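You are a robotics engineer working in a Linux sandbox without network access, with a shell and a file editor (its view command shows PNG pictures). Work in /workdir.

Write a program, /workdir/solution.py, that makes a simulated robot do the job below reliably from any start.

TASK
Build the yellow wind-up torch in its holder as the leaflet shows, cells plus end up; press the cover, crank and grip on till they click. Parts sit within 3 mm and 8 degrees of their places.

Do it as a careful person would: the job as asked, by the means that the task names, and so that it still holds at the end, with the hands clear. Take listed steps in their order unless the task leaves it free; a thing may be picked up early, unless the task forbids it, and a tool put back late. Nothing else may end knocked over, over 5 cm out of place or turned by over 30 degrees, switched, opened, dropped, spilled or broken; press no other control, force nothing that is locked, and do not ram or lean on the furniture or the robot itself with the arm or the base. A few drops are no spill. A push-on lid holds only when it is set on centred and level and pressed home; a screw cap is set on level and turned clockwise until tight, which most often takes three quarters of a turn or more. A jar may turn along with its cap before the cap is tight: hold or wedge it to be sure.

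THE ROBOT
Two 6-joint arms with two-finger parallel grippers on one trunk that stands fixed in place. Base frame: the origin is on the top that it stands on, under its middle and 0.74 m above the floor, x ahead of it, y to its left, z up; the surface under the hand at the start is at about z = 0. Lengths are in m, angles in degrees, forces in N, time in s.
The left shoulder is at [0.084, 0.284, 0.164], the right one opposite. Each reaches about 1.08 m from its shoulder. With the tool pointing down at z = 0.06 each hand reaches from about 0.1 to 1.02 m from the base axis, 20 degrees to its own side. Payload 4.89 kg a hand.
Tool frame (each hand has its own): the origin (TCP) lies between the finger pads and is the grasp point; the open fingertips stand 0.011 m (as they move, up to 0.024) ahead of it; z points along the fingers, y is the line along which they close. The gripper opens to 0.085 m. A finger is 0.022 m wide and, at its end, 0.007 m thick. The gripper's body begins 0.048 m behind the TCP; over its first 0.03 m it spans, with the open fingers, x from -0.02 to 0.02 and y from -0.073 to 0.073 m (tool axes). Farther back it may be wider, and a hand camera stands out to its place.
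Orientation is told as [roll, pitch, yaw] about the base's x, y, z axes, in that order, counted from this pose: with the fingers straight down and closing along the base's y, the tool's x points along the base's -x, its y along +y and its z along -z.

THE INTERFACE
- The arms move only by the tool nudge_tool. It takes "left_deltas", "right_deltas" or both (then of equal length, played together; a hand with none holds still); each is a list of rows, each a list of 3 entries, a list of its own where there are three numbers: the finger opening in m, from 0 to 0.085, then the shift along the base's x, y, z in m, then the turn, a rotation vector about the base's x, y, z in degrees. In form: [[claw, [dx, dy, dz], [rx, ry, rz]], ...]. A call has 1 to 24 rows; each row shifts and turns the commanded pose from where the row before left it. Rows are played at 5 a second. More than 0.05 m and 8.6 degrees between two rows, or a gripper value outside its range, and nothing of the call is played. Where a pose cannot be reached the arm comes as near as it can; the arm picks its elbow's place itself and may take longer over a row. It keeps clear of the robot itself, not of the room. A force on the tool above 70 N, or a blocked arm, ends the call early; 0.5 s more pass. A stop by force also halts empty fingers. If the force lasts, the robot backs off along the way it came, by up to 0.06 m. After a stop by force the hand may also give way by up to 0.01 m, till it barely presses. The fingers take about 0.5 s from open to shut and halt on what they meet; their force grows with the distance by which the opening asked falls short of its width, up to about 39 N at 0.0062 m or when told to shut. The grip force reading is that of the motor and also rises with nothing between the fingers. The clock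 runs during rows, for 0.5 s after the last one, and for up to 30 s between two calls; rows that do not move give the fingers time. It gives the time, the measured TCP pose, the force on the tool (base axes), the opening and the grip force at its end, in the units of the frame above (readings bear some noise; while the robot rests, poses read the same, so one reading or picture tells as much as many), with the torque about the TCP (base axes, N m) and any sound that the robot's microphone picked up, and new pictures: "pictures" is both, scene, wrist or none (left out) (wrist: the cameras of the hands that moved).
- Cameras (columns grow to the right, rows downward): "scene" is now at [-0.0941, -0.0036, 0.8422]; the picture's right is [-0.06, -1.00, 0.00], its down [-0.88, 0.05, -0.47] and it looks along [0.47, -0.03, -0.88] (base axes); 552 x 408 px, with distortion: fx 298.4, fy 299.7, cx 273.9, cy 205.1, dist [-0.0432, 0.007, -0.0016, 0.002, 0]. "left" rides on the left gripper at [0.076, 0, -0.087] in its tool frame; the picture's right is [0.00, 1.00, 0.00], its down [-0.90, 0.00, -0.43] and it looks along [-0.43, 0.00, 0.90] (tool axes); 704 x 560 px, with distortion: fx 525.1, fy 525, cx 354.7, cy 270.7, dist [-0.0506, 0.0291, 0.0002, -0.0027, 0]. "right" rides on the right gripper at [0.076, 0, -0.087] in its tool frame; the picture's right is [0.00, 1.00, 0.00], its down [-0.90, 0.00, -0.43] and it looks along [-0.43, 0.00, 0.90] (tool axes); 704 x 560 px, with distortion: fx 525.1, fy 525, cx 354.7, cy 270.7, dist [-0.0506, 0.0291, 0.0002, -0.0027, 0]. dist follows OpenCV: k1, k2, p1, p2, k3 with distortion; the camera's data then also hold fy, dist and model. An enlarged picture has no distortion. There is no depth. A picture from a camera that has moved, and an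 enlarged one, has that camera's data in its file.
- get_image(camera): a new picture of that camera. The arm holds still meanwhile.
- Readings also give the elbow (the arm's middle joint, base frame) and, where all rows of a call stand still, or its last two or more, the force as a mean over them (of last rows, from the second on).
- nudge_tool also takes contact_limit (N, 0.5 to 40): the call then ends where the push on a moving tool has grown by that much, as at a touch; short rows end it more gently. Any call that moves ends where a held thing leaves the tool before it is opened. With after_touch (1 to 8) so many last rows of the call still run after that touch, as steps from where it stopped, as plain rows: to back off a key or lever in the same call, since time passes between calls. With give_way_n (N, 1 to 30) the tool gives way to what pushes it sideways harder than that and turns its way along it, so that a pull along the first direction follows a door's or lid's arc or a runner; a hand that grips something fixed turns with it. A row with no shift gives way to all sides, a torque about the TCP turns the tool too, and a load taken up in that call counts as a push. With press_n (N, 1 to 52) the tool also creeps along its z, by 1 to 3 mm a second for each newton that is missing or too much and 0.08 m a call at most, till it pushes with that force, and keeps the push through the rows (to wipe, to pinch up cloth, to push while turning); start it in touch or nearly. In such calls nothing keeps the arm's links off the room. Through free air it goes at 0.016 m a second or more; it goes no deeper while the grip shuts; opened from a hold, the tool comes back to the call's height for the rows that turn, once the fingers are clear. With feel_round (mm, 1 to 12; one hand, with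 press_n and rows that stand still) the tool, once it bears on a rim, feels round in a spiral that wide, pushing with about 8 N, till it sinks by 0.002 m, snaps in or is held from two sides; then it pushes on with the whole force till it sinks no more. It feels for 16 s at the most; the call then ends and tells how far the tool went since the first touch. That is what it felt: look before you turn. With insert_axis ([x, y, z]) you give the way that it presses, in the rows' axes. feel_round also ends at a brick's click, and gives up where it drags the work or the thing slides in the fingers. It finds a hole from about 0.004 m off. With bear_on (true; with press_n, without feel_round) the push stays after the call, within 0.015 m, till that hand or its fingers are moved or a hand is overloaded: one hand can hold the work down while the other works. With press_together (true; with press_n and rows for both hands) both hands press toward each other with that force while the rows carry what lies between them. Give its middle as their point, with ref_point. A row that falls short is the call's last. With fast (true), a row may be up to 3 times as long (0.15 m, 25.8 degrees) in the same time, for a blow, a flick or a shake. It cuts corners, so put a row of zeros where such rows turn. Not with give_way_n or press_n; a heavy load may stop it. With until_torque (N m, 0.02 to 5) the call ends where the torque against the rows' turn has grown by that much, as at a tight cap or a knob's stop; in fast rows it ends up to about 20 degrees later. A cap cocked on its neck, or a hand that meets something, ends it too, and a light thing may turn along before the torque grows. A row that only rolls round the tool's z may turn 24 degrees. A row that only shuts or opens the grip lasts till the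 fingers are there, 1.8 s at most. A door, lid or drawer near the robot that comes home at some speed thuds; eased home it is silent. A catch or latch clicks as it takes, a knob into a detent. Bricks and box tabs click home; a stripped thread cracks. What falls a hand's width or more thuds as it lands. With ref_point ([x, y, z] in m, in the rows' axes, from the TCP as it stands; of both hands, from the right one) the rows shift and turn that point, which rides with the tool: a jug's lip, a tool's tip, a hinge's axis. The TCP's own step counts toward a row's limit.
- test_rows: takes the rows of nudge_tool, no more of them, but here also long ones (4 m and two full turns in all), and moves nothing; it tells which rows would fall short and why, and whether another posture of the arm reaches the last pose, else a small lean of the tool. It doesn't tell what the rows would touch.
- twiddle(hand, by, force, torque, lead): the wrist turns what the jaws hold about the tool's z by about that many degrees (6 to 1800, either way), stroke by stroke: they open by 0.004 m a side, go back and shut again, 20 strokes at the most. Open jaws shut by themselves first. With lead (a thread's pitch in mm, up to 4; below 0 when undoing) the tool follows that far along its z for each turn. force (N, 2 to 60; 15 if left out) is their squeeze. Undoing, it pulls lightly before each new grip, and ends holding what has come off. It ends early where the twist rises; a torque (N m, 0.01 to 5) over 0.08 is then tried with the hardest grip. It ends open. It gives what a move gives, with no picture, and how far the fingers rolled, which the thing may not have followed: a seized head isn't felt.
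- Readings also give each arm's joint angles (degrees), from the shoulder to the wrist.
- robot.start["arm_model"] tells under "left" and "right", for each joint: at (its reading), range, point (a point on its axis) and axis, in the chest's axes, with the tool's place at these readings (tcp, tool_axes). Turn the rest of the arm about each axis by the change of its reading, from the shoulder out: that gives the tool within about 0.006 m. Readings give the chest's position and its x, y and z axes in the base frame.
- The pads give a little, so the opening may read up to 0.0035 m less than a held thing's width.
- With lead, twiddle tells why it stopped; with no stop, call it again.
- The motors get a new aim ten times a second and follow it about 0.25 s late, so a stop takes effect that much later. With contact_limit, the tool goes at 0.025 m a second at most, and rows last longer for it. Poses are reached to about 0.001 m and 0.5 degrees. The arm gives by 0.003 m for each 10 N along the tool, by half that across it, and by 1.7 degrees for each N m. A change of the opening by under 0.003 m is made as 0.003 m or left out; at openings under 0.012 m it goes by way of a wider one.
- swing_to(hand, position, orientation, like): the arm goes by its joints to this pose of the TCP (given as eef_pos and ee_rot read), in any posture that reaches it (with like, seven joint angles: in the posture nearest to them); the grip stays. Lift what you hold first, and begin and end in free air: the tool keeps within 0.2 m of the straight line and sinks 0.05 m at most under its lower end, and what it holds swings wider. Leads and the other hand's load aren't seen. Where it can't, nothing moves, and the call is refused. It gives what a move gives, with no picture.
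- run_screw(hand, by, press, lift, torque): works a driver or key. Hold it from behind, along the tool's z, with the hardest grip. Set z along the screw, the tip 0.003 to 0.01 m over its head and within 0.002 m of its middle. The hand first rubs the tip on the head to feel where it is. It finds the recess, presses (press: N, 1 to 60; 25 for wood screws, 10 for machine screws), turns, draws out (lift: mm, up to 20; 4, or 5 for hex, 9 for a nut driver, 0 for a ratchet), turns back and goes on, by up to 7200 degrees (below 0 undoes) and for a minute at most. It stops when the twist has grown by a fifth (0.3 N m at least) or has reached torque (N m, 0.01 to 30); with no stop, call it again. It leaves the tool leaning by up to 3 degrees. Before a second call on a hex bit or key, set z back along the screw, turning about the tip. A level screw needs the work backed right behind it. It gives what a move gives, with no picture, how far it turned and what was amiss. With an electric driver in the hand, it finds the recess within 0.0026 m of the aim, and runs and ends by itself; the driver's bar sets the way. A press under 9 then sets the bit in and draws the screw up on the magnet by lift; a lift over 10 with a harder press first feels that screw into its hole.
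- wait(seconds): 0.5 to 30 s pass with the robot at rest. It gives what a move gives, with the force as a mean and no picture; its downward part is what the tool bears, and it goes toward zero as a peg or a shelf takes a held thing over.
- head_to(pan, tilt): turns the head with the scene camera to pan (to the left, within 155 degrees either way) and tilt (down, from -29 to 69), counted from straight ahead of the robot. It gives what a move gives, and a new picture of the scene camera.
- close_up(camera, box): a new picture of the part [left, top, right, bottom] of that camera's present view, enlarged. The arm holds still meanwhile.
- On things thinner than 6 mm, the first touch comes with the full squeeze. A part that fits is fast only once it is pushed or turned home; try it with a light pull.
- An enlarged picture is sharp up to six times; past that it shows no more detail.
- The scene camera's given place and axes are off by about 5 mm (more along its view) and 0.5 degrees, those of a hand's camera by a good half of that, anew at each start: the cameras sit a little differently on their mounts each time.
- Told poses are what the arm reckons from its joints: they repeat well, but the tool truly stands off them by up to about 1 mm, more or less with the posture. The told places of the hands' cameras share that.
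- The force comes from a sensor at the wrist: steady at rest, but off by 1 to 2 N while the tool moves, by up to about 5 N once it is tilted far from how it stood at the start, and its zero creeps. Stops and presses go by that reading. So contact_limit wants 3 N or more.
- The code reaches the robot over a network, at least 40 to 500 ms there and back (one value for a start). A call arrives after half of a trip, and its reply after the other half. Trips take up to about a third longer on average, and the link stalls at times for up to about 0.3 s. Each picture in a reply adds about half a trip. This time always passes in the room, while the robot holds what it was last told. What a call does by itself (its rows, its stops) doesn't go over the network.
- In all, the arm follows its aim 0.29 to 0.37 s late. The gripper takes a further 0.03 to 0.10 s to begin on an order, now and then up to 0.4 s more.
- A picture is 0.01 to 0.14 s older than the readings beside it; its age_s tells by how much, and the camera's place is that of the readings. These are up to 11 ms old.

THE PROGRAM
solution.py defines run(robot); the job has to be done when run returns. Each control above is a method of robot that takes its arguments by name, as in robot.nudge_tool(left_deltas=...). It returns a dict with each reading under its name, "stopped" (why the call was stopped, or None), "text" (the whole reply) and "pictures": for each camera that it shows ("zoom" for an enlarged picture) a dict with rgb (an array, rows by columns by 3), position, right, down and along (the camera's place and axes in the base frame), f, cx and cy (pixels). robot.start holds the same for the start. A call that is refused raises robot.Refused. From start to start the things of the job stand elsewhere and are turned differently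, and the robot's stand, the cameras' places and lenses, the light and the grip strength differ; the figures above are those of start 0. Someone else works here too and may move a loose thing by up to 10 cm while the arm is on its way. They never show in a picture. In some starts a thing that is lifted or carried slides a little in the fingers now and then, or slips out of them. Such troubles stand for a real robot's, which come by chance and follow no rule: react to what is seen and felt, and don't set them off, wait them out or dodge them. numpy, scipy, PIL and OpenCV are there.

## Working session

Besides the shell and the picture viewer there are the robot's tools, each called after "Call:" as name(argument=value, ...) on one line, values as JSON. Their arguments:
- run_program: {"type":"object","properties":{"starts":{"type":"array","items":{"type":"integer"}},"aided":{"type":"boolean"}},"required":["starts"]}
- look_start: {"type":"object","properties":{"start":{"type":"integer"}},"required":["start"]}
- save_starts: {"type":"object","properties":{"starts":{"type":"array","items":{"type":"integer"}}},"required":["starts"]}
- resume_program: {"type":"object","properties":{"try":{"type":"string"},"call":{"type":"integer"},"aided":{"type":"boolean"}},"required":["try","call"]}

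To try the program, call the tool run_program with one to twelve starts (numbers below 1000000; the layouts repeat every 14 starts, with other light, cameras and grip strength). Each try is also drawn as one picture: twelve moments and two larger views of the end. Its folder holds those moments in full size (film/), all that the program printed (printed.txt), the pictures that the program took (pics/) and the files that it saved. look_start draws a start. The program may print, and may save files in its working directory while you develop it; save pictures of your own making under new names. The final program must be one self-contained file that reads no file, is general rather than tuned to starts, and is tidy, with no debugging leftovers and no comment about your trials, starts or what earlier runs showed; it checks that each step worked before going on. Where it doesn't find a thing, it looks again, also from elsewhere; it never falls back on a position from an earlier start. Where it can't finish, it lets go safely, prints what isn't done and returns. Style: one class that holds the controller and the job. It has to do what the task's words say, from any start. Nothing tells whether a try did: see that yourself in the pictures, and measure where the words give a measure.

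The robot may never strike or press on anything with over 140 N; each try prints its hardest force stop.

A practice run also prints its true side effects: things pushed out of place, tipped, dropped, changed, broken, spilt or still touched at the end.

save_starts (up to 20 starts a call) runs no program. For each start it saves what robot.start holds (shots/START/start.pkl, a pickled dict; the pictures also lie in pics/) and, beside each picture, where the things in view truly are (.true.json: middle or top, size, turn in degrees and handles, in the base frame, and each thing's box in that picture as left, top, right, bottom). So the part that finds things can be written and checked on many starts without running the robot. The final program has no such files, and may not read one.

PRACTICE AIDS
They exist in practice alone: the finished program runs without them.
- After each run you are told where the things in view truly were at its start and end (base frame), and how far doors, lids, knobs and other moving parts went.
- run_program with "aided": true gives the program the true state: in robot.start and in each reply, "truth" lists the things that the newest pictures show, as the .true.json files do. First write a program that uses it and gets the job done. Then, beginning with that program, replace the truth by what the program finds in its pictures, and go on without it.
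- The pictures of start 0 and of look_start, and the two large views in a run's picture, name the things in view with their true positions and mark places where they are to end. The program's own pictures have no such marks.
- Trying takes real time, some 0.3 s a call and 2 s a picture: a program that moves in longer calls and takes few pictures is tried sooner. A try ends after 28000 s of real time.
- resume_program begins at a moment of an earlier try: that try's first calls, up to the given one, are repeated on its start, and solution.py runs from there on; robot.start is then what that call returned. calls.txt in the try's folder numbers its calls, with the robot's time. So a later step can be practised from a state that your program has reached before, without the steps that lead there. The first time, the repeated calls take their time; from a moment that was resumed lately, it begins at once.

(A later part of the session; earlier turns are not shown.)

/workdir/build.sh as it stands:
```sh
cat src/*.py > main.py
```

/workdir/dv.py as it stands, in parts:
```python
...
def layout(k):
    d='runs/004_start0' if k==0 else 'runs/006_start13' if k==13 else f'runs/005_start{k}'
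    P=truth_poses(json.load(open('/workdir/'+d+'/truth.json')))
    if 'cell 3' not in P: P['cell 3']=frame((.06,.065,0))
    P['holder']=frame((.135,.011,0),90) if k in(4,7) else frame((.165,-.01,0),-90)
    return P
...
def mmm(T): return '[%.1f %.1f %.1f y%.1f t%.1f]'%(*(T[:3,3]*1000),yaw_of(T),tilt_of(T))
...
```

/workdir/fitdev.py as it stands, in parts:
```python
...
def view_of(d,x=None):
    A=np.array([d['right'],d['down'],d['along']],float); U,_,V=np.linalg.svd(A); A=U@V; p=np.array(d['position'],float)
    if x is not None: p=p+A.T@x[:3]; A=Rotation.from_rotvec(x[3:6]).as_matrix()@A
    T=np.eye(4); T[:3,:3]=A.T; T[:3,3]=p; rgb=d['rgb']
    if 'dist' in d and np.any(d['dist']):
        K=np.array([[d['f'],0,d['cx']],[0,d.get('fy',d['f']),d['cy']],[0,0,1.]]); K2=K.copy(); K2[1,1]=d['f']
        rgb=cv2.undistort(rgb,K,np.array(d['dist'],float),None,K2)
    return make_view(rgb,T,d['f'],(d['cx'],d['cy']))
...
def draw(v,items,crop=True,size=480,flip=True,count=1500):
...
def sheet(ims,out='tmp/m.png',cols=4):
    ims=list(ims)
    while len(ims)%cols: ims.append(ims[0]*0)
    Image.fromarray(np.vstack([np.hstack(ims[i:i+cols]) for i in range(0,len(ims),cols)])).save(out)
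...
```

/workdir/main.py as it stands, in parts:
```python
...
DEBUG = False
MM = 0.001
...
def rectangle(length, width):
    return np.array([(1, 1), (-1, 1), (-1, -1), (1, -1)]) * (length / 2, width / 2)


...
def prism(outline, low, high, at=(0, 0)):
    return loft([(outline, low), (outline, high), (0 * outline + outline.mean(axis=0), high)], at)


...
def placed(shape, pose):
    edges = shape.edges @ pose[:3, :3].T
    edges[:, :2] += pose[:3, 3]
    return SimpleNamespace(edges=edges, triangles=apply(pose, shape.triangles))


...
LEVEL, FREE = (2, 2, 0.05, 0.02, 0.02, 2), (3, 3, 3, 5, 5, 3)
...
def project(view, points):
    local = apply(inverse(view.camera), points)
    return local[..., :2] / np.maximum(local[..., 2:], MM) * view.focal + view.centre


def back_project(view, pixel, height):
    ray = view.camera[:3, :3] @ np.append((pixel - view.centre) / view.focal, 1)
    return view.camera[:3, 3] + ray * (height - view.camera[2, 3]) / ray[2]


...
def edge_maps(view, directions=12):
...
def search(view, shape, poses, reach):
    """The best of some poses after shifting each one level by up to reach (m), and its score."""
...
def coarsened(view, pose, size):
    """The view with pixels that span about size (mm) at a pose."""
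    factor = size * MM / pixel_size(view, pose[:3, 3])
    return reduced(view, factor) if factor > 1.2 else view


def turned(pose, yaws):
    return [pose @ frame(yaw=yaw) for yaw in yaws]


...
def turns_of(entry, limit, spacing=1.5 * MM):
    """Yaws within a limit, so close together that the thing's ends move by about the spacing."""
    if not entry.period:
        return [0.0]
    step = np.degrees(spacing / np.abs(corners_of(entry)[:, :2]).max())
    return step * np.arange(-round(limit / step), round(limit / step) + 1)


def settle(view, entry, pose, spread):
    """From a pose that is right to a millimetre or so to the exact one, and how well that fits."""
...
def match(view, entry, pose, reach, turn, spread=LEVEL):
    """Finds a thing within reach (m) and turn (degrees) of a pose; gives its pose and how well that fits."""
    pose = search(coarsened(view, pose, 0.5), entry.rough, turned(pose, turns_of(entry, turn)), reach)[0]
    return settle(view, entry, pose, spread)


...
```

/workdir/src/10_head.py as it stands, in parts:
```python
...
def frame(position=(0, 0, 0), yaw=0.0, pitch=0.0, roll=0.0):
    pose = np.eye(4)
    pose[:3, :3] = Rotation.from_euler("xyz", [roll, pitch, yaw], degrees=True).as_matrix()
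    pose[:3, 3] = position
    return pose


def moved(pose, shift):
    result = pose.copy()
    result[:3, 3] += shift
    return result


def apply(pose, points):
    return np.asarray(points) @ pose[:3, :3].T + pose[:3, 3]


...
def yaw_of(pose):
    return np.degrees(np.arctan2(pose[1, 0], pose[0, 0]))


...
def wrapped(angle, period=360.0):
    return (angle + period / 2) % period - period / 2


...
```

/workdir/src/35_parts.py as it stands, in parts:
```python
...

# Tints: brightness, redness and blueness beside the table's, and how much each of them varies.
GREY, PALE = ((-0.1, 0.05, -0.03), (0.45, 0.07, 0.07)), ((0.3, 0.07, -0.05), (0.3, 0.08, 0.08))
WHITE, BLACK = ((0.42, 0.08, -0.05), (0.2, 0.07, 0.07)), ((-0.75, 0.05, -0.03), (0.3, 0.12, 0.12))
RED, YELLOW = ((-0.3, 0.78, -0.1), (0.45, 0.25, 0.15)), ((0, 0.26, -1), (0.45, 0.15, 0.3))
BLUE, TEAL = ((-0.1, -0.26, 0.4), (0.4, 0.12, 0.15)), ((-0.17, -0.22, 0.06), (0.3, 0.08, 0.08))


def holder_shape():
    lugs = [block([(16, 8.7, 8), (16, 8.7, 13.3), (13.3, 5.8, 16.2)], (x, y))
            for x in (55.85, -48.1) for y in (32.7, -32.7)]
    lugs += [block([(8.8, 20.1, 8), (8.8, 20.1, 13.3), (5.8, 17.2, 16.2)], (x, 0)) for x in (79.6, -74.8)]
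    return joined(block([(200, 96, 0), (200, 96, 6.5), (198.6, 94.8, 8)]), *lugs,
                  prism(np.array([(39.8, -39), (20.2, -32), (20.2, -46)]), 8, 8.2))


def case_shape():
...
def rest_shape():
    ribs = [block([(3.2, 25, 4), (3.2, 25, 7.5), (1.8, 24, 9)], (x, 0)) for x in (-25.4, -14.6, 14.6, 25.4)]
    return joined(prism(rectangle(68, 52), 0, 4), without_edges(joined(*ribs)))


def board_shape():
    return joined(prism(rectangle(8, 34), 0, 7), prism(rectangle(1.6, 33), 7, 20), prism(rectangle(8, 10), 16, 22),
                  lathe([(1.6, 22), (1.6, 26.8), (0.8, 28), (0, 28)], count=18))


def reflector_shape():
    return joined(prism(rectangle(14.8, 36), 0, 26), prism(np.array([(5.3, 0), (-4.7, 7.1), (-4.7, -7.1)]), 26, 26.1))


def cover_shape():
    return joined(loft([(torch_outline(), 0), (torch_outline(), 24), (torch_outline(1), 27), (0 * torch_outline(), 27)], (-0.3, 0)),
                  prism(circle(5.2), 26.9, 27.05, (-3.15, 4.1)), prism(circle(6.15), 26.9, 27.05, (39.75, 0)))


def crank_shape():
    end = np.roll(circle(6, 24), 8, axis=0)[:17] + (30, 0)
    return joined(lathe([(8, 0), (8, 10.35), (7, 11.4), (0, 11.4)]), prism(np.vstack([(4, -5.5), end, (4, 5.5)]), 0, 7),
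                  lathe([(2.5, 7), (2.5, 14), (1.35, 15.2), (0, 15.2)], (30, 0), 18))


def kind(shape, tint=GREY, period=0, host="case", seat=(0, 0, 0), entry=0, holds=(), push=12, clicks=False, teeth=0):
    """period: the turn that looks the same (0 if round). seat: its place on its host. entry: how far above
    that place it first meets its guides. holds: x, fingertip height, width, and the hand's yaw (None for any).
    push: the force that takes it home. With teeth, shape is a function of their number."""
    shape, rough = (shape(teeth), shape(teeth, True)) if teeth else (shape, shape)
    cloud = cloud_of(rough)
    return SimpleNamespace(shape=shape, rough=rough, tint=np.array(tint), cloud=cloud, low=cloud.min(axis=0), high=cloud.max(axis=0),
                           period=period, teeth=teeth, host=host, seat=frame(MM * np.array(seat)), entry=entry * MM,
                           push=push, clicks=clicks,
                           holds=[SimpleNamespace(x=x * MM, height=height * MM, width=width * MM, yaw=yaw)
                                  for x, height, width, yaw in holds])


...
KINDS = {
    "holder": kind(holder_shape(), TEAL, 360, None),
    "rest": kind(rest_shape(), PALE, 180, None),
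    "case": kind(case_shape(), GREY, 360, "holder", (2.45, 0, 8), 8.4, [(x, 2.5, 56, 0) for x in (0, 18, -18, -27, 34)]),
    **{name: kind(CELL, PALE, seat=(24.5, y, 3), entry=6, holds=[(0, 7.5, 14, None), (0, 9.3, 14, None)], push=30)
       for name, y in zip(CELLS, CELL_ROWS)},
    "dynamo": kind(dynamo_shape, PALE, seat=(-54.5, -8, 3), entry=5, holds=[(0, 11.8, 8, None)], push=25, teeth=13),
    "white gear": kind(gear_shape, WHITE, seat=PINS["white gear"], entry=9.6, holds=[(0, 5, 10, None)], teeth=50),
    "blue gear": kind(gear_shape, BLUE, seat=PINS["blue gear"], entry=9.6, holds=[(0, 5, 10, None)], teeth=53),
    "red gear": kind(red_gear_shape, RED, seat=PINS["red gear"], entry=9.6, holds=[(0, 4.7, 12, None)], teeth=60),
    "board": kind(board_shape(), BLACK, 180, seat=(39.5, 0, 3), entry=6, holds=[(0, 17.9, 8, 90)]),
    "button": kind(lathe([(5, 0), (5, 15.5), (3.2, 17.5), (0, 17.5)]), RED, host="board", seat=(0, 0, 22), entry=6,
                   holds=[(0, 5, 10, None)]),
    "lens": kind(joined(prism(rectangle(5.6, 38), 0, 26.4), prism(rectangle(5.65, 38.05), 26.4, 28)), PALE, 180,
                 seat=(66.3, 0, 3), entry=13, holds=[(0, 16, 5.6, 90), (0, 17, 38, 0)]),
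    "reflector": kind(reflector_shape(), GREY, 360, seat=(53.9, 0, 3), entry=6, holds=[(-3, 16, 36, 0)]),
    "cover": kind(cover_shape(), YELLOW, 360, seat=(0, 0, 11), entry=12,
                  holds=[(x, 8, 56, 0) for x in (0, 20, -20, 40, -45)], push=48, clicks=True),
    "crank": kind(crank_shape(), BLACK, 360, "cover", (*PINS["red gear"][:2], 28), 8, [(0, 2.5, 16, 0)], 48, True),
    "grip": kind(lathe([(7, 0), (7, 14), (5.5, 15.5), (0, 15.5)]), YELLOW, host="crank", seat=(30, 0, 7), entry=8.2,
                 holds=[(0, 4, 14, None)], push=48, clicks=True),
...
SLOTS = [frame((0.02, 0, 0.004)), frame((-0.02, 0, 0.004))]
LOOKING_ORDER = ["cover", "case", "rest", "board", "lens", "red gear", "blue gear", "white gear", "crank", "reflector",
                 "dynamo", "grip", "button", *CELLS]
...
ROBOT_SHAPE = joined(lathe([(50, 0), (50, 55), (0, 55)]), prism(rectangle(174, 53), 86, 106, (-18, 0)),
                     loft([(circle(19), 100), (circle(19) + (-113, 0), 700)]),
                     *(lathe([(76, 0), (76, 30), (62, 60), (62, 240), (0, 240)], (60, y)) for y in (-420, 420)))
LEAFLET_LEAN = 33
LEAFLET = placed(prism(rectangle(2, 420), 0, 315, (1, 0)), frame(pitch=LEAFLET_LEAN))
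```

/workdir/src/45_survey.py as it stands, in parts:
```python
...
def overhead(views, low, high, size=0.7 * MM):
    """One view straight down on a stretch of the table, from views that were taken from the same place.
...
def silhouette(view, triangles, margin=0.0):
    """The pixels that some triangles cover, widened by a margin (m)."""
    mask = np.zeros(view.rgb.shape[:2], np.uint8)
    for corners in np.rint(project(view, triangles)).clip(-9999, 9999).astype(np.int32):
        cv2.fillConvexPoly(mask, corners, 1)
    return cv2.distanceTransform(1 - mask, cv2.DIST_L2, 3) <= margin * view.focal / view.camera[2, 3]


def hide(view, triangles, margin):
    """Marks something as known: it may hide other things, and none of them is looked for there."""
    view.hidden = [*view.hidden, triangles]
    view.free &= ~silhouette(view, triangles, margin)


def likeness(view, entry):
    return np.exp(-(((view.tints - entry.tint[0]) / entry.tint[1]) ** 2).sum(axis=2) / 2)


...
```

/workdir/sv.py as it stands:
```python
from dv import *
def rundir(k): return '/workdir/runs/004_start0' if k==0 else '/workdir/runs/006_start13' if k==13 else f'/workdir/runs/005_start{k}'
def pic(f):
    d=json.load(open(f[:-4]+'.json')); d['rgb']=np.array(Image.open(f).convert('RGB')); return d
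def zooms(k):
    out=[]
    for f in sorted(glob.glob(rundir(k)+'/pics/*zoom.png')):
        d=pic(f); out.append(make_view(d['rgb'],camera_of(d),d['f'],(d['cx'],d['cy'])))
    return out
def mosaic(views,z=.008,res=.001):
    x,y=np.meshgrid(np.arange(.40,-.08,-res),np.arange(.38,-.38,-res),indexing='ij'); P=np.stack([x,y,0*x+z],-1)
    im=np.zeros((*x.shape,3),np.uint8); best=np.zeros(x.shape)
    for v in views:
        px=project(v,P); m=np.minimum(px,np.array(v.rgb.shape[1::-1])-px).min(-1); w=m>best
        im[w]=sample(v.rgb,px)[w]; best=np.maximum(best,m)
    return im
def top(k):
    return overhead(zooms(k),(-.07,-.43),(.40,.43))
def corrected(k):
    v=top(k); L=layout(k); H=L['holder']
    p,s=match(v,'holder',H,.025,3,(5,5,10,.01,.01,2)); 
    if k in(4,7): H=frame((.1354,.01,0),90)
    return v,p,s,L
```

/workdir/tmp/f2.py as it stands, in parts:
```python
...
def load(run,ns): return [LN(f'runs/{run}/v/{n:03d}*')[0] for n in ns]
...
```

```bash
cd /workdir; python - <<'E'
import re
p='src/35_parts.py'; s=open(p).read()
a=s.index('# Tints:'); b=s.index('def holder_shape')
s=s[:a]+'''# Tints: brightness, redness and blueness beside the table's, and how much each of them varies.
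GREY, PALE = ((-0.1, 0.05, -0.03), (0.45, 0.07, 0.07)), ((0.3, 0.07, -0.05), (0.3, 0.08, 0.08))
WHITE, BLACK = ((0.42, 0.08, -0.05), (0.2, 0.07, 0.07)), ((-0.75, 0.05, -0.03), (0.3, 0.12, 0.12))
RED, YELLOW = ((-0.3, 0.78, -0.1), (0.45, 0.25, 0.15)), ((0, 0.26, -1), (0.45, 0.15, 0.3))
BLUE, TEAL = ((-0.1, -0.26, 0.4), (0.4, 0.12, 0.15)), ((-0.17, -0.22, 0.06), (0.3, 0.08, 0.08))
METAL, GREEN = ((0.42, 0.09, -0.06), (0.3, 0.07, 0.07)), ((-0.5, -0.2, -0.18), (0.35, 0.15, 0.12))
BRASS = ((-0.1, 0.25, -0.7), (0.5, 0.15, 0.3))


'''+s[b:]
s=s.replace('def kind(shape, tint=GREY,','def kind(shape, tints,').replace('tint=np.array(tint)','tints=np.array(tints)')
s=s.replace('holder_shape(), TEAL','holder_shape(), [TEAL]').replace('rest_shape(), PALE','rest_shape(), [PALE, WHITE]').replace('case_shape(), GREY','case_shape(), [GREY]')
s=s.replace('CELL, PALE','CELL, [METAL, GREEN]').replace('dynamo_shape, PALE','dynamo_shape, [METAL, BRASS]').replace('gear_shape, WHITE','gear_shape, [WHITE]').replace('gear_shape, BLUE','gear_shape, [BLUE]').replace('gear_shape, RED','gear_shape, [RED]')
s=s.replace('board_shape(), BLACK','board_shape(), [BLACK, GREEN, BRASS, METAL]').replace('(0, 17.5)]), RED','(0, 17.5)]), [RED]').replace('28)), PALE','28)), [PALE, WHITE]').replace('reflector_shape(), GREY','reflector_shape(), [GREY, METAL]')
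s=s.replace('cover_shape(), YELLOW','cover_shape(), [YELLOW]').replace('crank_shape(), BLACK','crank_shape(), [BLACK]').replace('(0, 15.5)]), YELLOW','(0, 15.5)]), [YELLOW]')
a=s.index('LEAFLET_LEAN = 33')
s=s[:a]+'''LEAFLET_LEAN = frame(pitch=30)
LEAFLET = placed(prism(rectangle(2, 424), 0, 303, (1, 0)), LEAFLET_LEAN)
LEAFLET_FOOT = placed(prism(rectangle(2, 424), 0, 110, (1, 0)), LEAFLET_LEAN)
LEAFLET_FOOT.edges = LEAFLET_FOOT.edges[LEAFLET_FOOT.edges[:, :2, 2].min(axis=1) < 0.01]
'''
open(p,'w').write(s)
p='src/45_survey.py'; s=open(p).read()
a=s.index('def likeness')
s=s[:a]+'''def likeness(tints, entry):
    return np.max([np.exp(-(((tints - mean) / scatter) ** 2).sum(axis=-1) / 2) for mean, scatter in entry.tints], axis=0)


def guesses(view, entry, count=6):
    """Rough poses of a thing at the spots of an overhead view where its colour is strongest."""
    length, middle = (entry.high - entry.low)[:2].max(), (entry.high + entry.low) / 2
    span = length * view.focal / view.camera[2, 3]
    cue = likeness(view.tints, entry) * view.free
    if likeness(np.zeros(3), entry) > 0.01:
        cue *= cv2.dilate(edge_maps(view).max(axis=0), np.ones((5, 5))) ** 3
    cue = cv2.GaussianBlur(cue, (0, 0), span / 4)
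    peaks = np.argwhere((cue == ndimage.maximum_filter(cue, int(0.7 * span))) & (cue > 0.03))
    for peak in sorted(peaks, key=lambda peak: -cue[tuple(peak)])[:count]:
        spot = frame(back_project(view, peak[::-1], middle[2]) * (1, 1, 0))
        yaws = turns_of(entry, entry.period / 2, max(1.5 * MM, length / 45))
        poses = [pose @ frame(-middle * (1, 1, 0)) for pose in turned(spot, yaws)]
        yield search(coarsened(view, spot, length / MM / 70), entry.rough, poses, length / 4 + 4 * MM)[0]


def recognise(view, entry, poses, spread=LEVEL):
    """The best of some rough poses, made exact, at which a thing's edges and colours are there; else None."""
    half_turn = frame((entry.low + entry.high) * (1, 1, 0), 180)
    best, best_merit = None, 0.0
    for pose in poses:
        ways = [pose, pose @ half_turn] if entry.period == 360 else [pose]
        pose, score = max((match(view, entry, way, 4 * MM, 3, spread) for way in ways), key=lambda fit: fit[1])
        covered = silhouette(view, apply(pose, entry.rough.triangles))
        seen = covered & view.free
        colour = likeness(view.tints[seen], entry).mean() if seen.sum() > 0.2 * covered.sum() else 0
        if DEBUG: DEBUG.append((pose, score, colour, seen.sum() / max(1, covered.sum())))
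        if score > 0.4 and colour > 0.28 and score * colour > best_merit:
            best, best_merit = pose, score * colour
        if best_merit > 0.36 and not DEBUG:
            break
    return best


def find_leaflet(wide, holder):
    """The leaflet stands at the holder's side and faces it; its pose is that of its lower edge."""
    seed = holder @ frame((0, 0.21, 0), 90)
    view = overhead([wide], seed[:2, 3] - 0.4, seed[:2, 3] + 0.4, 3 * MM)
    view.hidden = [ROBOT_SHAPE.triangles]
    pose, score = search(view, LEAFLET_FOOT, turned(seed, np.arange(-14, 14.1, 0.7)), 0.1)
    return pose if score > 0.35 else None
'''
open(p,'w').write(s)
E
sh build.sh
cat > tmp/s2.py <<'E'
import sys; sys.path.insert(0,'/workdir')
import fitdev
from sv import *
R={}
for k in [int(a) for a in sys.argv[1:]] or range(14):
    t=time.time(); Z=zooms(k); L=layout(k); v=overhead(Z,(-.12,-.48),(.46,.48))
    fitdev.DEBUG=False
    E=KINDS['holder']; H=recognise(v,E,guesses(v,E),(3,3,8,.02,.02,2))
    lf=find_leaflet(view_of(pic(sorted(glob.glob(rundir(k)+'/pics/*scene.png'))[-1])),H@frame((0,0,-H[2,3])))
    d=np.array([0,0,H[2,3]]); v.camera=moved(v.camera,-d); H=moved(H,-d)
    c,sc=match(v,KINDS['cover'],L['cover'],.025,3,LEVEL); d=c[:3,3]-L['cover'][:3,3]
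    hide(v,apply(lf,LEAFLET.triangles),.004)
    v.camera=moved(v.camera,-d); H=moved(H,-d); v.hidden=[]
    hide(v,ROBOT_SHAPE.triangles,.004); hide(v,apply(H,E.rough.triangles),.002); P={}; o=[]
    for n in LOOKING_ORDER:
        E=KINDS[n]; fitdev.DEBUG=[None]
        first=[P['rest']@s for s in SLOTS] if n in('board','lens') and 'rest' in P else []
        p=recognise(v,E,itertools.chain(first,guesses(v,E)))
        for q,s,c,f in fitdev.DEBUG[1:]:
            good=min(np.linalg.norm(L[m][:2,3]-q[:2,3]) for m in L if m[:4]==n[:4])<.009
            R.setdefault((n[:4],good),[]).append((round(s*c,2),round(s,2),round(float(c),2),k))
        if p is None: o.append(n+' MISSING'); continue
        P[n]=p
        if n!='rest': hide(v,apply(p,E.rough.triangles),.002)
        if n=='lens': hide(v,apply(P['rest'],KINDS['rest'].rough.triangles),.002)
        T=min([L[m] for m in L if m[:4]==n[:4]],key=lambda T:np.linalg.norm(T[:2,3]-p[:2,3])); e=np.linalg.norm(T[:2,3]-p[:2,3])*1000; dy=wrapped(yaw_of(p)-yaw_of(T),E.period) if E.period else 0
        if e>8 or abs(dy)>4: o.append(f'{n} {e:.0f}mm {dy:.0f}deg')
    print(k,mmm(H),'%.0fs'%(time.time()-t),o,flush=True)
pickle.dump(R,open(f'tmp/R{sys.argv[1]}.pkl','wb'))
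E
export OMP_NUM_THREADS=1; python tmp/s2.py 0 1 2 3 4 5 6 & python tmp/s2.py 7 8 9 10 11 12 13; wait
cat > tmp/s8.py <<'E'
import pickle
A,B=[pickle.load(open(f'/workdir/tmp/R{k}.pkl','rb')) for k in (0,7)]
for n in dict.fromkeys(k[0] for k in A):
    f=lambda L:' '.join('%.2f(%.2f,%.2f,#%d)'%x for x in L)
    g=sorted(set(A.get((n,True),[])+B.get((n,True),[]))); b=sorted(A.get((n,False),[])+B.get((n,False),[]))[::-1]
    print(n,'GOOD',f(g[:4]),'| med',f([g[len(g)//2]]),'\n      BAD',f(b[:4]))
E
python tmp/s8.py
```

```text
0 [166.9 -10.0 0.0 y-90.3 t0.0] 50s []
7 [134.5 17.1 0.0 y-90.0 t0.0] 51s ['cell 1 266mm 0deg', 'cell 2 273mm 0deg', 'cell 3 329mm 0deg']
1 [164.9 -9.6 0.0 y-90.0 t0.0] 51s ['lens 207mm -58deg']
8 [162.5 -9.3 -0.0 y-89.4 t0.0] 52s []
9 [166.5 -16.1 0.0 y-89.9 t0.0] 49s ['case 12mm 0deg', 'red gear 9mm 0deg', 'cell 3 8mm 0deg']
2 [167.9 -8.7 0.0 y-90.4 t0.0] 51s ['lens 156mm -62deg']
3 [164.4 -10.5 0.0 y-89.6 t0.0] 51s []
10 [163.1 -10.4 -0.0 y-89.3 t0.0] 51s ['lens 148mm -58deg']
4 [133.9 16.4 0.0 y-90.2 t0.0] 52s ['cell 1 12mm 0deg', 'cell 2 MISSING', 'cell 3 MISSING']
11 [164.7 -9.8 0.0 y-89.8 t0.0] 53s []
5 [165.6 -12.5 0.0 y-89.8 t0.0] 51s ['board 42mm 0deg', 'lens 218mm -82deg']
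12 [164.8 -9.5 -0.0 y-89.8 t0.0] 51s []
6 [167.1 -9.0 0.0 y-90.5 t0.0] 50s []
13 [164.0 -9.3 0.0 y-90.0 t0.0] 48s []
cove GOOD 0.51(0.63,0.81,#9) 0.58(0.71,0.81,#5) 0.66(0.79,0.83,#13) 0.67(0.87,0.77,#7) | med 0.71(0.85,0.83,#12) 
      BAD 
case GOOD 0.35(0.44,0.80,#3) 0.35(0.46,0.76,#13) 0.36(0.50,0.73,#11) 0.41(0.52,0.79,#12) | med 0.50(0.64,0.77,#2) 
      BAD 0.31(0.42,0.73,#9) 0.15(0.18,0.80,#3) 0.14(0.22,0.63,#7) 0.14(0.20,0.70,#8)
rest GOOD 0.36(0.78,0.46,#5) 0.41(0.76,0.54,#9) 0.42(0.61,0.69,#7) 0.46(0.87,0.53,#11) | med 0.52(0.90,0.58,#3) 
      BAD 0.34(0.46,0.73,#3) 0.33(0.46,0.70,#13) 0.29(0.56,0.52,#9) 0.29(0.43,0.66,#12)
boar GOOD 0.25(0.68,0.37,#5) 0.26(0.70,0.37,#5) 0.28(0.70,0.40,#11) 0.29(0.67,0.44,#1) | med 0.33(0.68,0.49,#10) 
      BAD 0.30(0.45,0.67,#13) 0.30(0.40,0.76,#9) 0.30(0.40,0.75,#10) 0.30(0.40,0.74,#2)
lens GOOD 0.30(0.53,0.56,#1) 0.34(0.58,0.58,#5) 0.38(0.62,0.61,#3) 0.41(0.66,0.62,#0) | med 0.61(0.75,0.81,#8) 
      BAD 0.63(0.64,0.98,#0) 0.61(0.62,0.98,#5) 0.61(0.62,0.97,#1) 0.60(0.62,0.98,#10)
red  GOOD 0.37(0.70,0.52,#7) 0.44(0.75,0.59,#4) 0.58(0.73,0.79,#2) 0.59(0.77,0.77,#3) | med 0.62(0.73,0.84,#11) 
      BAD 0.03(0.30,0.10,#10) 0.03(0.26,0.10,#3) 0.02(0.27,0.08,#13) 0.02(0.27,0.08,#4)
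blue GOOD 0.49(0.77,0.63,#7) 0.59(0.73,0.81,#8) 0.59(0.75,0.79,#4) 0.60(0.73,0.82,#1) | med 0.64(0.75,0.86,#9) 
      BAD 
whit GOOD 0.46(0.67,0.69,#4) 0.49(0.72,0.68,#9) 0.49(0.77,0.64,#13) 0.50(0.70,0.72,#7) | med 0.58(0.76,0.76,#12) 
      BAD 0.21(0.29,0.72,#13) 0.20(0.30,0.68,#12) 0.18(0.55,0.33,#5) 0.18(0.25,0.72,#10)
cran GOOD 0.57(0.82,0.70,#4) 0.62(0.78,0.80,#6) 0.64(0.75,0.85,#8) 0.64(0.77,0.83,#11) | med 0.65(0.75,0.87,#9) 
      BAD 0.33(0.46,0.73,#4) 0.33(0.45,0.74,#7) 0.28(0.41,0.70,#0) 0.27(0.31,0.88,#9)
refl GOOD 0.48(0.73,0.65,#4) 0.48(0.73,0.66,#12) 0.49(0.77,0.65,#2) 0.54(0.75,0.73,#8) | med 0.54(0.81,0.66,#5) 
      BAD 0.46(0.54,0.85,#2) 0.43(0.57,0.76,#7) 0.37(0.43,0.87,#8) 0.36(0.45,0.79,#4)
dyna GOOD 0.32(0.79,0.40,#9) 0.32(0.80,0.40,#6) 0.34(0.81,0.42,#8) 0.36(0.81,0.44,#0) | med 0.37(0.82,0.46,#2) 
      BAD 0.30(0.38,0.81,#5) 0.24(0.29,0.82,#1) 0.23(0.31,0.74,#3) 0.21(0.28,0.77,#10)
grip GOOD 0.49(0.83,0.60,#4) 0.51(0.87,0.58,#7) 0.53(0.79,0.67,#9) 0.54(0.78,0.69,#0) | med 0.55(0.83,0.66,#1) 
      BAD 0.00(0.41,0.00,#7)
butt GOOD 0.39(0.69,0.57,#10) 0.49(0.89,0.55,#4) 0.52(0.85,0.61,#13) 0.55(0.88,0.62,#7) | med 0.59(0.87,0.68,#5) 
      BAD 
cell GOOD 0.34(0.62,0.55,#8) 0.37(0.64,0.58,#5) 0.37(0.67,0.55,#3) 0.38(0.70,0.54,#13) | med 0.45(0.71,0.64,#10) 
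      BAD 0.37(0.52,0.72,#7) 0.36(0.44,0.82,#0) 0.36(0.44,0.82,#0) 0.36(0.44,0.82,#0)
```

```bash
cd /workdir; python - <<'E'
p='src/35_parts.py'; s=open(p).read()
s=s.replace('LEAFLET_LEAN = frame','OFF_THE_TABLE = prism(rectangle(1400, 400), -1, 0, (0, -420))\nLEAFLET_LEAN = frame')
open(p,'w').write(s)
p='src/45_survey.py'; s=open(p).read()
a=s.index('def recognise'); b=s.index('def find_leaflet')
s=s[:a]+'''def match_either_way(view, entry, pose, reach, turn, spread=LEVEL):
    """Like match, but a thing with unlike ends may also lie the other way round."""
    ways = [pose, pose @ frame((entry.low + entry.high) * (1, 1, 0), 180)][:1 + (entry.period == 360)]
    fits = [match(view, entry, way, reach, turn, spread) for way in ways]
    if DEBUG and len(fits) > 1: DEBUG.append(('ways', fits[0][1], fits[1][1]))
    return max(fits, key=lambda fit: fit[1])


def recognise(view, entry, poses, spread=LEVEL):
    """The best of some rough poses, made exact, at which a thing's edges and colours are there; else None."""
    best, best_merit = None, 0.0
    for pose in poses:
        pose, score = match_either_way(view, entry, pose, 8 * MM, 3, spread)
        covered = silhouette(view, apply(pose, entry.rough.triangles))
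        seen = covered & view.free
        colour = likeness(view.tints[seen], entry).mean() if seen.sum() > 0.2 * covered.sum() else 0
        merit = score * min(1.0, colour / 0.4)
        if DEBUG: DEBUG.append((pose, score, colour, merit))
        if merit > max(0.4, best_merit):
            best, best_merit = pose, merit
        if best_merit > 0.62 and not DEBUG:
            break
    return best


'''+s[b:]
open(p,'w').write(s)
p='tmp/s2.py'; s=open(p).read()
s=s.replace("    fitdev.DEBUG=False\n","    fitdev.DEBUG=[None]\n").replace("    lf=find","    W=[('hold',*np.round(fitdev.DEBUG[1][1:],2))]\n    lf=find")
s=s.replace("    hide(v,apply(lf,LEAFLET.triangles),.004)\n","    hide(v,apply(lf,LEAFLET.triangles),.004); hide(v,apply(H,OFF_THE_TABLE.triangles),0)\n")
s=s.replace("        for q,s,c,f in fitdev.DEBUG[1:]:\n","        w=[x for x in fitdev.DEBUG[1:] if len(x)==3]\n        if w: W.append((n[:4],*np.round(max(w,key=lambda x:max(x[1:]))[1:],2)))\n        for q,s,c,f in [x for x in fitdev.DEBUG[1:] if len(x)==4]:\n").replace("round(s*c,2)","round(f,2)")
s=s.replace(",o,flush",",o,' '.join('%s %.2f/%.2f'%w for w in W),flush")
open(p,'w').write(s)
E
sh build.sh; export OMP_NUM_THREADS=1; python tmp/s2.py 0 1 2 3 4 5 6 & python tmp/s2.py 7 8 9 10 11 12 13; wait; python tmp/s8.py
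```

```text
7 [134.0 11.9 0.0 y89.9 t0.0] 50s ['cell 2 MISSING', 'cell 3 MISSING'] hold 0.43/0.57 cove 0.84/0.69 case 0.65/0.38 cran 0.82/0.41 refl 0.83/0.63
0 [166.9 -10.0 0.0 y-90.3 t0.0] 51s [] hold 0.81/0.54 cove 0.90/0.63 case 0.65/0.37 cran 0.80/0.49 refl 0.75/0.56
1 [164.9 -9.6 0.0 y-90.0 t0.0] 49s [] hold 0.78/0.53 cove 0.88/0.66 case 0.66/0.37 cran 0.80/0.40 refl 0.77/0.57
8 [162.5 -9.3 -0.0 y-89.4 t0.0] 51s [] hold 0.76/0.54 cove 0.87/0.68 case 0.61/0.40 cran 0.75/0.45 refl 0.75/0.56
2 [167.9 -8.7 0.0 y-90.4 t0.0] 48s [] hold 0.77/0.57 cove 0.87/0.66 case 0.64/0.37 cran 0.79/0.47 refl 0.77/0.57
9 [166.5 -16.1 0.0 y-89.9 t0.0] 47s ['lens 10mm -1deg', 'red gear 9mm 0deg', 'cell 3 8mm 0deg'] hold 0.58/0.54 cove 0.63/0.55 case 0.55/0.37 cran 0.75/0.43 refl 0.77/0.57
3 [164.4 -10.5 0.0 y-89.6 t0.0] 52s [] hold 0.79/0.57 cove 0.84/0.64 case 0.66/0.39 cran 0.77/0.47 refl 0.90/0.67
10 [163.1 -10.4 -0.0 y-89.3 t0.0] 53s ['lens 12mm -0deg'] hold 0.77/0.57 cove 0.86/0.66 case 0.66/0.38 cran 0.80/0.48 refl 0.78/0.59
4 [133.5 11.6 0.0 y89.8 t0.0] 51s ['cell 1 MISSING', 'cell 2 MISSING', 'cell 3 MISSING'] hold 0.44/0.59 cove 0.91/0.76 case 0.70/0.43 cran 0.82/0.45 refl 0.73/0.52
11 [164.7 -9.8 0.0 y-89.8 t0.0] 51s [] hold 0.78/0.54 cove 0.87/0.66 case 0.69/0.39 cran 0.77/0.45 refl 0.81/0.61
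5 [165.6 -12.5 0.0 y-89.8 t0.0] 52s ['lens 26mm 90deg'] hold 0.65/0.49 cove 0.71/0.55 case 0.65/0.40 cran 0.75/0.40 refl 0.81/0.58
12 [164.8 -9.5 -0.0 y-89.8 t0.0] 54s [] hold 0.77/0.54 cove 0.85/0.65 case 0.71/0.38 cran 0.75/0.39 refl 0.73/0.53
6 [167.1 -9.0 0.0 y-90.5 t0.0] 50s [] hold 0.81/0.57 cove 0.86/0.65 case 0.69/0.40 cran 0.78/0.47 refl 0.85/0.66
13 [164.0 -9.3 0.0 y-90.0 t0.0] 51s [] hold 0.76/0.52 cove 0.79/0.62 case 0.46/0.30 cran 0.78/0.41 refl 0.87/0.66
cove GOOD 0.63(0.63,0.81,#9) 0.71(0.71,0.81,#5) 0.79(0.79,0.83,#13) 0.84(0.84,0.77,#7) | med 0.86(0.86,0.83,#10) 
      BAD 
case GOOD 0.46(0.46,0.76,#13) 0.55(0.55,0.80,#9) 0.61(0.61,0.79,#8) 0.64(0.64,0.77,#2) | med 0.66(0.66,0.80,#1) 
      BAD 0.29(0.29,0.48,#7) 0.26(0.26,0.59,#4) 0.26(0.26,0.51,#6) 0.26(0.26,0.47,#8)
rest GOOD 0.56(0.56,0.69,#7) 0.76(0.76,0.54,#9) 0.78(0.78,0.46,#5) 0.80(0.80,0.58,#4) | med 0.88(0.88,0.60,#12) 
      BAD 0.53(0.53,0.49,#3) 0.51(0.51,0.54,#6) 0.51(0.51,0.50,#1) 0.50(0.50,0.52,#0)
boar GOOD 0.58(0.58,0.63,#7) 0.59(0.59,0.63,#7) 0.63(0.63,0.50,#9) 0.63(0.63,0.52,#12) | med 0.67(0.67,0.45,#4) 
      BAD 0.46(0.46,0.53,#6) 0.46(0.46,0.48,#8) 0.45(0.48,0.37,#1) 0.44(0.44,0.50,#4)
lens GOOD 0.60(0.60,0.91,#1) 0.61(0.61,0.91,#1) 0.62(0.62,0.62,#3) 0.66(0.66,0.61,#0) | med 0.72(0.72,0.91,#3) 
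      BAD 0.72(0.72,0.64,#9) 0.71(0.71,0.66,#9) 0.67(0.67,0.46,#13) 0.64(0.64,0.60,#5)
red  GOOD 0.72(0.72,0.52,#7) 0.73(0.73,0.79,#2) 0.73(0.73,0.84,#11) 0.74(0.74,0.83,#10) | med 0.76(0.76,0.82,#12) 
      BAD 0.08(0.30,0.10,#10) 0.07(0.26,0.10,#3) 0.06(0.23,0.10,#6) 0.06(0.22,0.11,#11)
blue GOOD 0.73(0.73,0.81,#8) 0.73(0.73,0.82,#1) 0.74(0.74,0.85,#0) 0.75(0.75,0.81,#10) | med 0.76(0.76,0.86,#12) 
      BAD 
whit GOOD 0.66(0.66,0.68,#4) 0.69(0.69,0.72,#7) 0.72(0.72,0.68,#9) 0.74(0.74,0.71,#10) | med 0.77(0.77,0.64,#13) 
      BAD 0.45(0.55,0.33,#5) 0.40(0.46,0.35,#7) 0.39(0.53,0.29,#10) 0.33(0.54,0.24,#1)
cran GOOD 0.75(0.75,0.85,#8) 0.75(0.75,0.86,#5) 0.75(0.75,0.86,#12) 0.75(0.75,0.87,#9) | med 0.78(0.78,0.86,#13) 
      BAD 0.54(0.54,0.42,#10) 0.45(0.45,0.75,#4) 0.44(0.44,0.76,#7) 0.41(0.41,0.77,#11)
refl GOOD 0.73(0.73,0.65,#4) 0.73(0.73,0.66,#12) 0.75(0.75,0.73,#0) 0.75(0.75,0.73,#8) | med 0.78(0.78,0.70,#10) 
      BAD 0.42(0.42,0.84,#7) 0.42(0.42,0.84,#0) 0.38(0.38,0.96,#13) 0.38(0.38,0.89,#4)
dyna GOOD 0.71(0.71,0.60,#5) 0.74(0.74,0.49,#4) 0.74(0.74,0.58,#7) 0.77(0.77,0.54,#12) | med 0.81(0.81,0.42,#8) 
      BAD 0.43(0.51,0.34,#13) 0.43(0.48,0.36,#6) 0.36(0.46,0.31,#8) 0.35(0.46,0.31,#11)
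grip GOOD 0.78(0.78,0.69,#0) 0.79(0.79,0.67,#9) 0.79(0.79,0.70,#13) 0.80(0.80,0.69,#5) | med 0.82(0.82,0.59,#4) 
      BAD 
butt GOOD 0.69(0.69,0.57,#10) 0.83(0.83,0.72,#0) 0.84(0.84,0.70,#8) 0.84(0.84,0.73,#2) | med 0.87(0.87,0.68,#5) 
      BAD 
cell GOOD 0.62(0.62,0.55,#8) 0.62(0.62,0.64,#7) 0.63(0.63,0.64,#1) 0.64(0.64,0.58,#5) | med 0.72(0.72,0.60,#12) 
      BAD 0.39(0.45,0.35,#7) 0.39(0.45,0.35,#7) 0.39(0.45,0.35,#7) 0.35(0.43,0.32,#7)
```

```bash
cd /workdir; cat > tmp/s9.py <<'E'
import sys; sys.path.insert(0,'/workdir')
from sv import *
ims=[]
for k in (4,7,9,5,13):
    Z=zooms(k); L=layout(k); v=overhead(Z,(-.12,-.48),(.46,.48)); E=KINDS['holder']; v.hidden=[ROBOT_SHAPE.triangles]
    H=recognise(v,E,guesses(v,E),(3,3,8,.02,.02,2)); o=[]
    for z in range(-24,25,6):
        c=back_project(v,project(v,H[:3,3]),z*MM)
        p,s=settle(v,E,moved(H,c-H[:3,3]),(3,3,8,.02,.02,2)); o.append((s,p))
    print(k,mmm(H),' '.join('%.0f:%.2f'%(p[2,3]*1000,s) for s,p in o))
    H=max(o,key=lambda x:x[0])[1]; ims.append(draw(v,[(E.rough,H)],size=300))
    v.camera=moved(v.camera,-H[2,3]*UP)
    if k in(4,7):
        for n in CELLS:
            p,s=match(v,KINDS[n],L[n],.015,0); c=np.rint(project(v,p[:3,3]+(0,0,.016))).astype(int)
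            print(n,'%.2f'%s,mmm(p),mmm(L[n]),v.tints[c[1]+4,c[0]+3]); ims.append(draw(v,[(CELL,p)],size=300))
sheet(ims,cols=6)
E
OMP_NUM_THREADS=1 python tmp/s9.py
```

```text
4 [127.7 13.5 3.2 y89.8 t0.0] -22:0.58 -18:0.59 -7:0.69 -5:0.70 -2:0.69 5:0.63 9:0.61 21:0.61 23:0.62
cell 1 0.35 [159.0 -155.9 0.0 y53.0 t0.0] [173.0 -162.0 0.0 y53.0 t0.0] [ 0.416  0.058 -0.004]
cell 2 0.44 [119.2 -157.6 0.0 y138.0 t0.0] [133.0 -164.0 0.0 y138.0 t0.0] [ 0.529  0.056 -0.002]
cell 3 0.50 [202.2 -126.3 0.0 y-157.0 t0.0] [209.0 -127.0 0.0 y-157.0 t0.0] [0.559 0.054 0.002]
7 [129.8 -1.4 4.1 y89.9 t0.0] -22:0.54 -17:0.55 -8:0.65 -5:0.69 -1:0.67 6:0.61 9:0.59 21:0.56 24:0.57
cell 1 0.61 [-36.7 -101.0 0.0 y117.0 t0.0] [-33.0 -88.0 0.0 y117.0 t0.0] [ 0.397  0.057 -0.015]
cell 2 0.44 [108.6 -273.0 0.0 y-166.0 t0.0] [120.0 -265.0 0.0 y-166.0 t0.0] [ 0.41   0.11  -0.038]
cell 3 0.43 [200.8 -117.0 0.0 y125.0 t0.0] [212.0 -107.0 0.0 y125.0 t0.0] [ 0.366  0.109 -0.038]
9 [150.9 -12.3 0.7 y-89.9 t0.0] -15:0.80 -13:0.82 -12:0.82 -12:0.83 0:0.57 5:0.60 14:0.63 16:0.63 19:0.62
5 [166.2 -7.2 -3.7 y-89.8 t0.0] -14:0.80 -13:0.82 -12:0.83 -11:0.82 -3:0.64 7:0.56 13:0.59 19:0.59 23:0.59
13 [175.7 -7.2 6.2 y-90.0 t0.0] -19:0.48 -15:0.50 -12:0.50 5:0.75 6:0.76 7:0.76 8:0.76 19:0.64 21:0.63
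```

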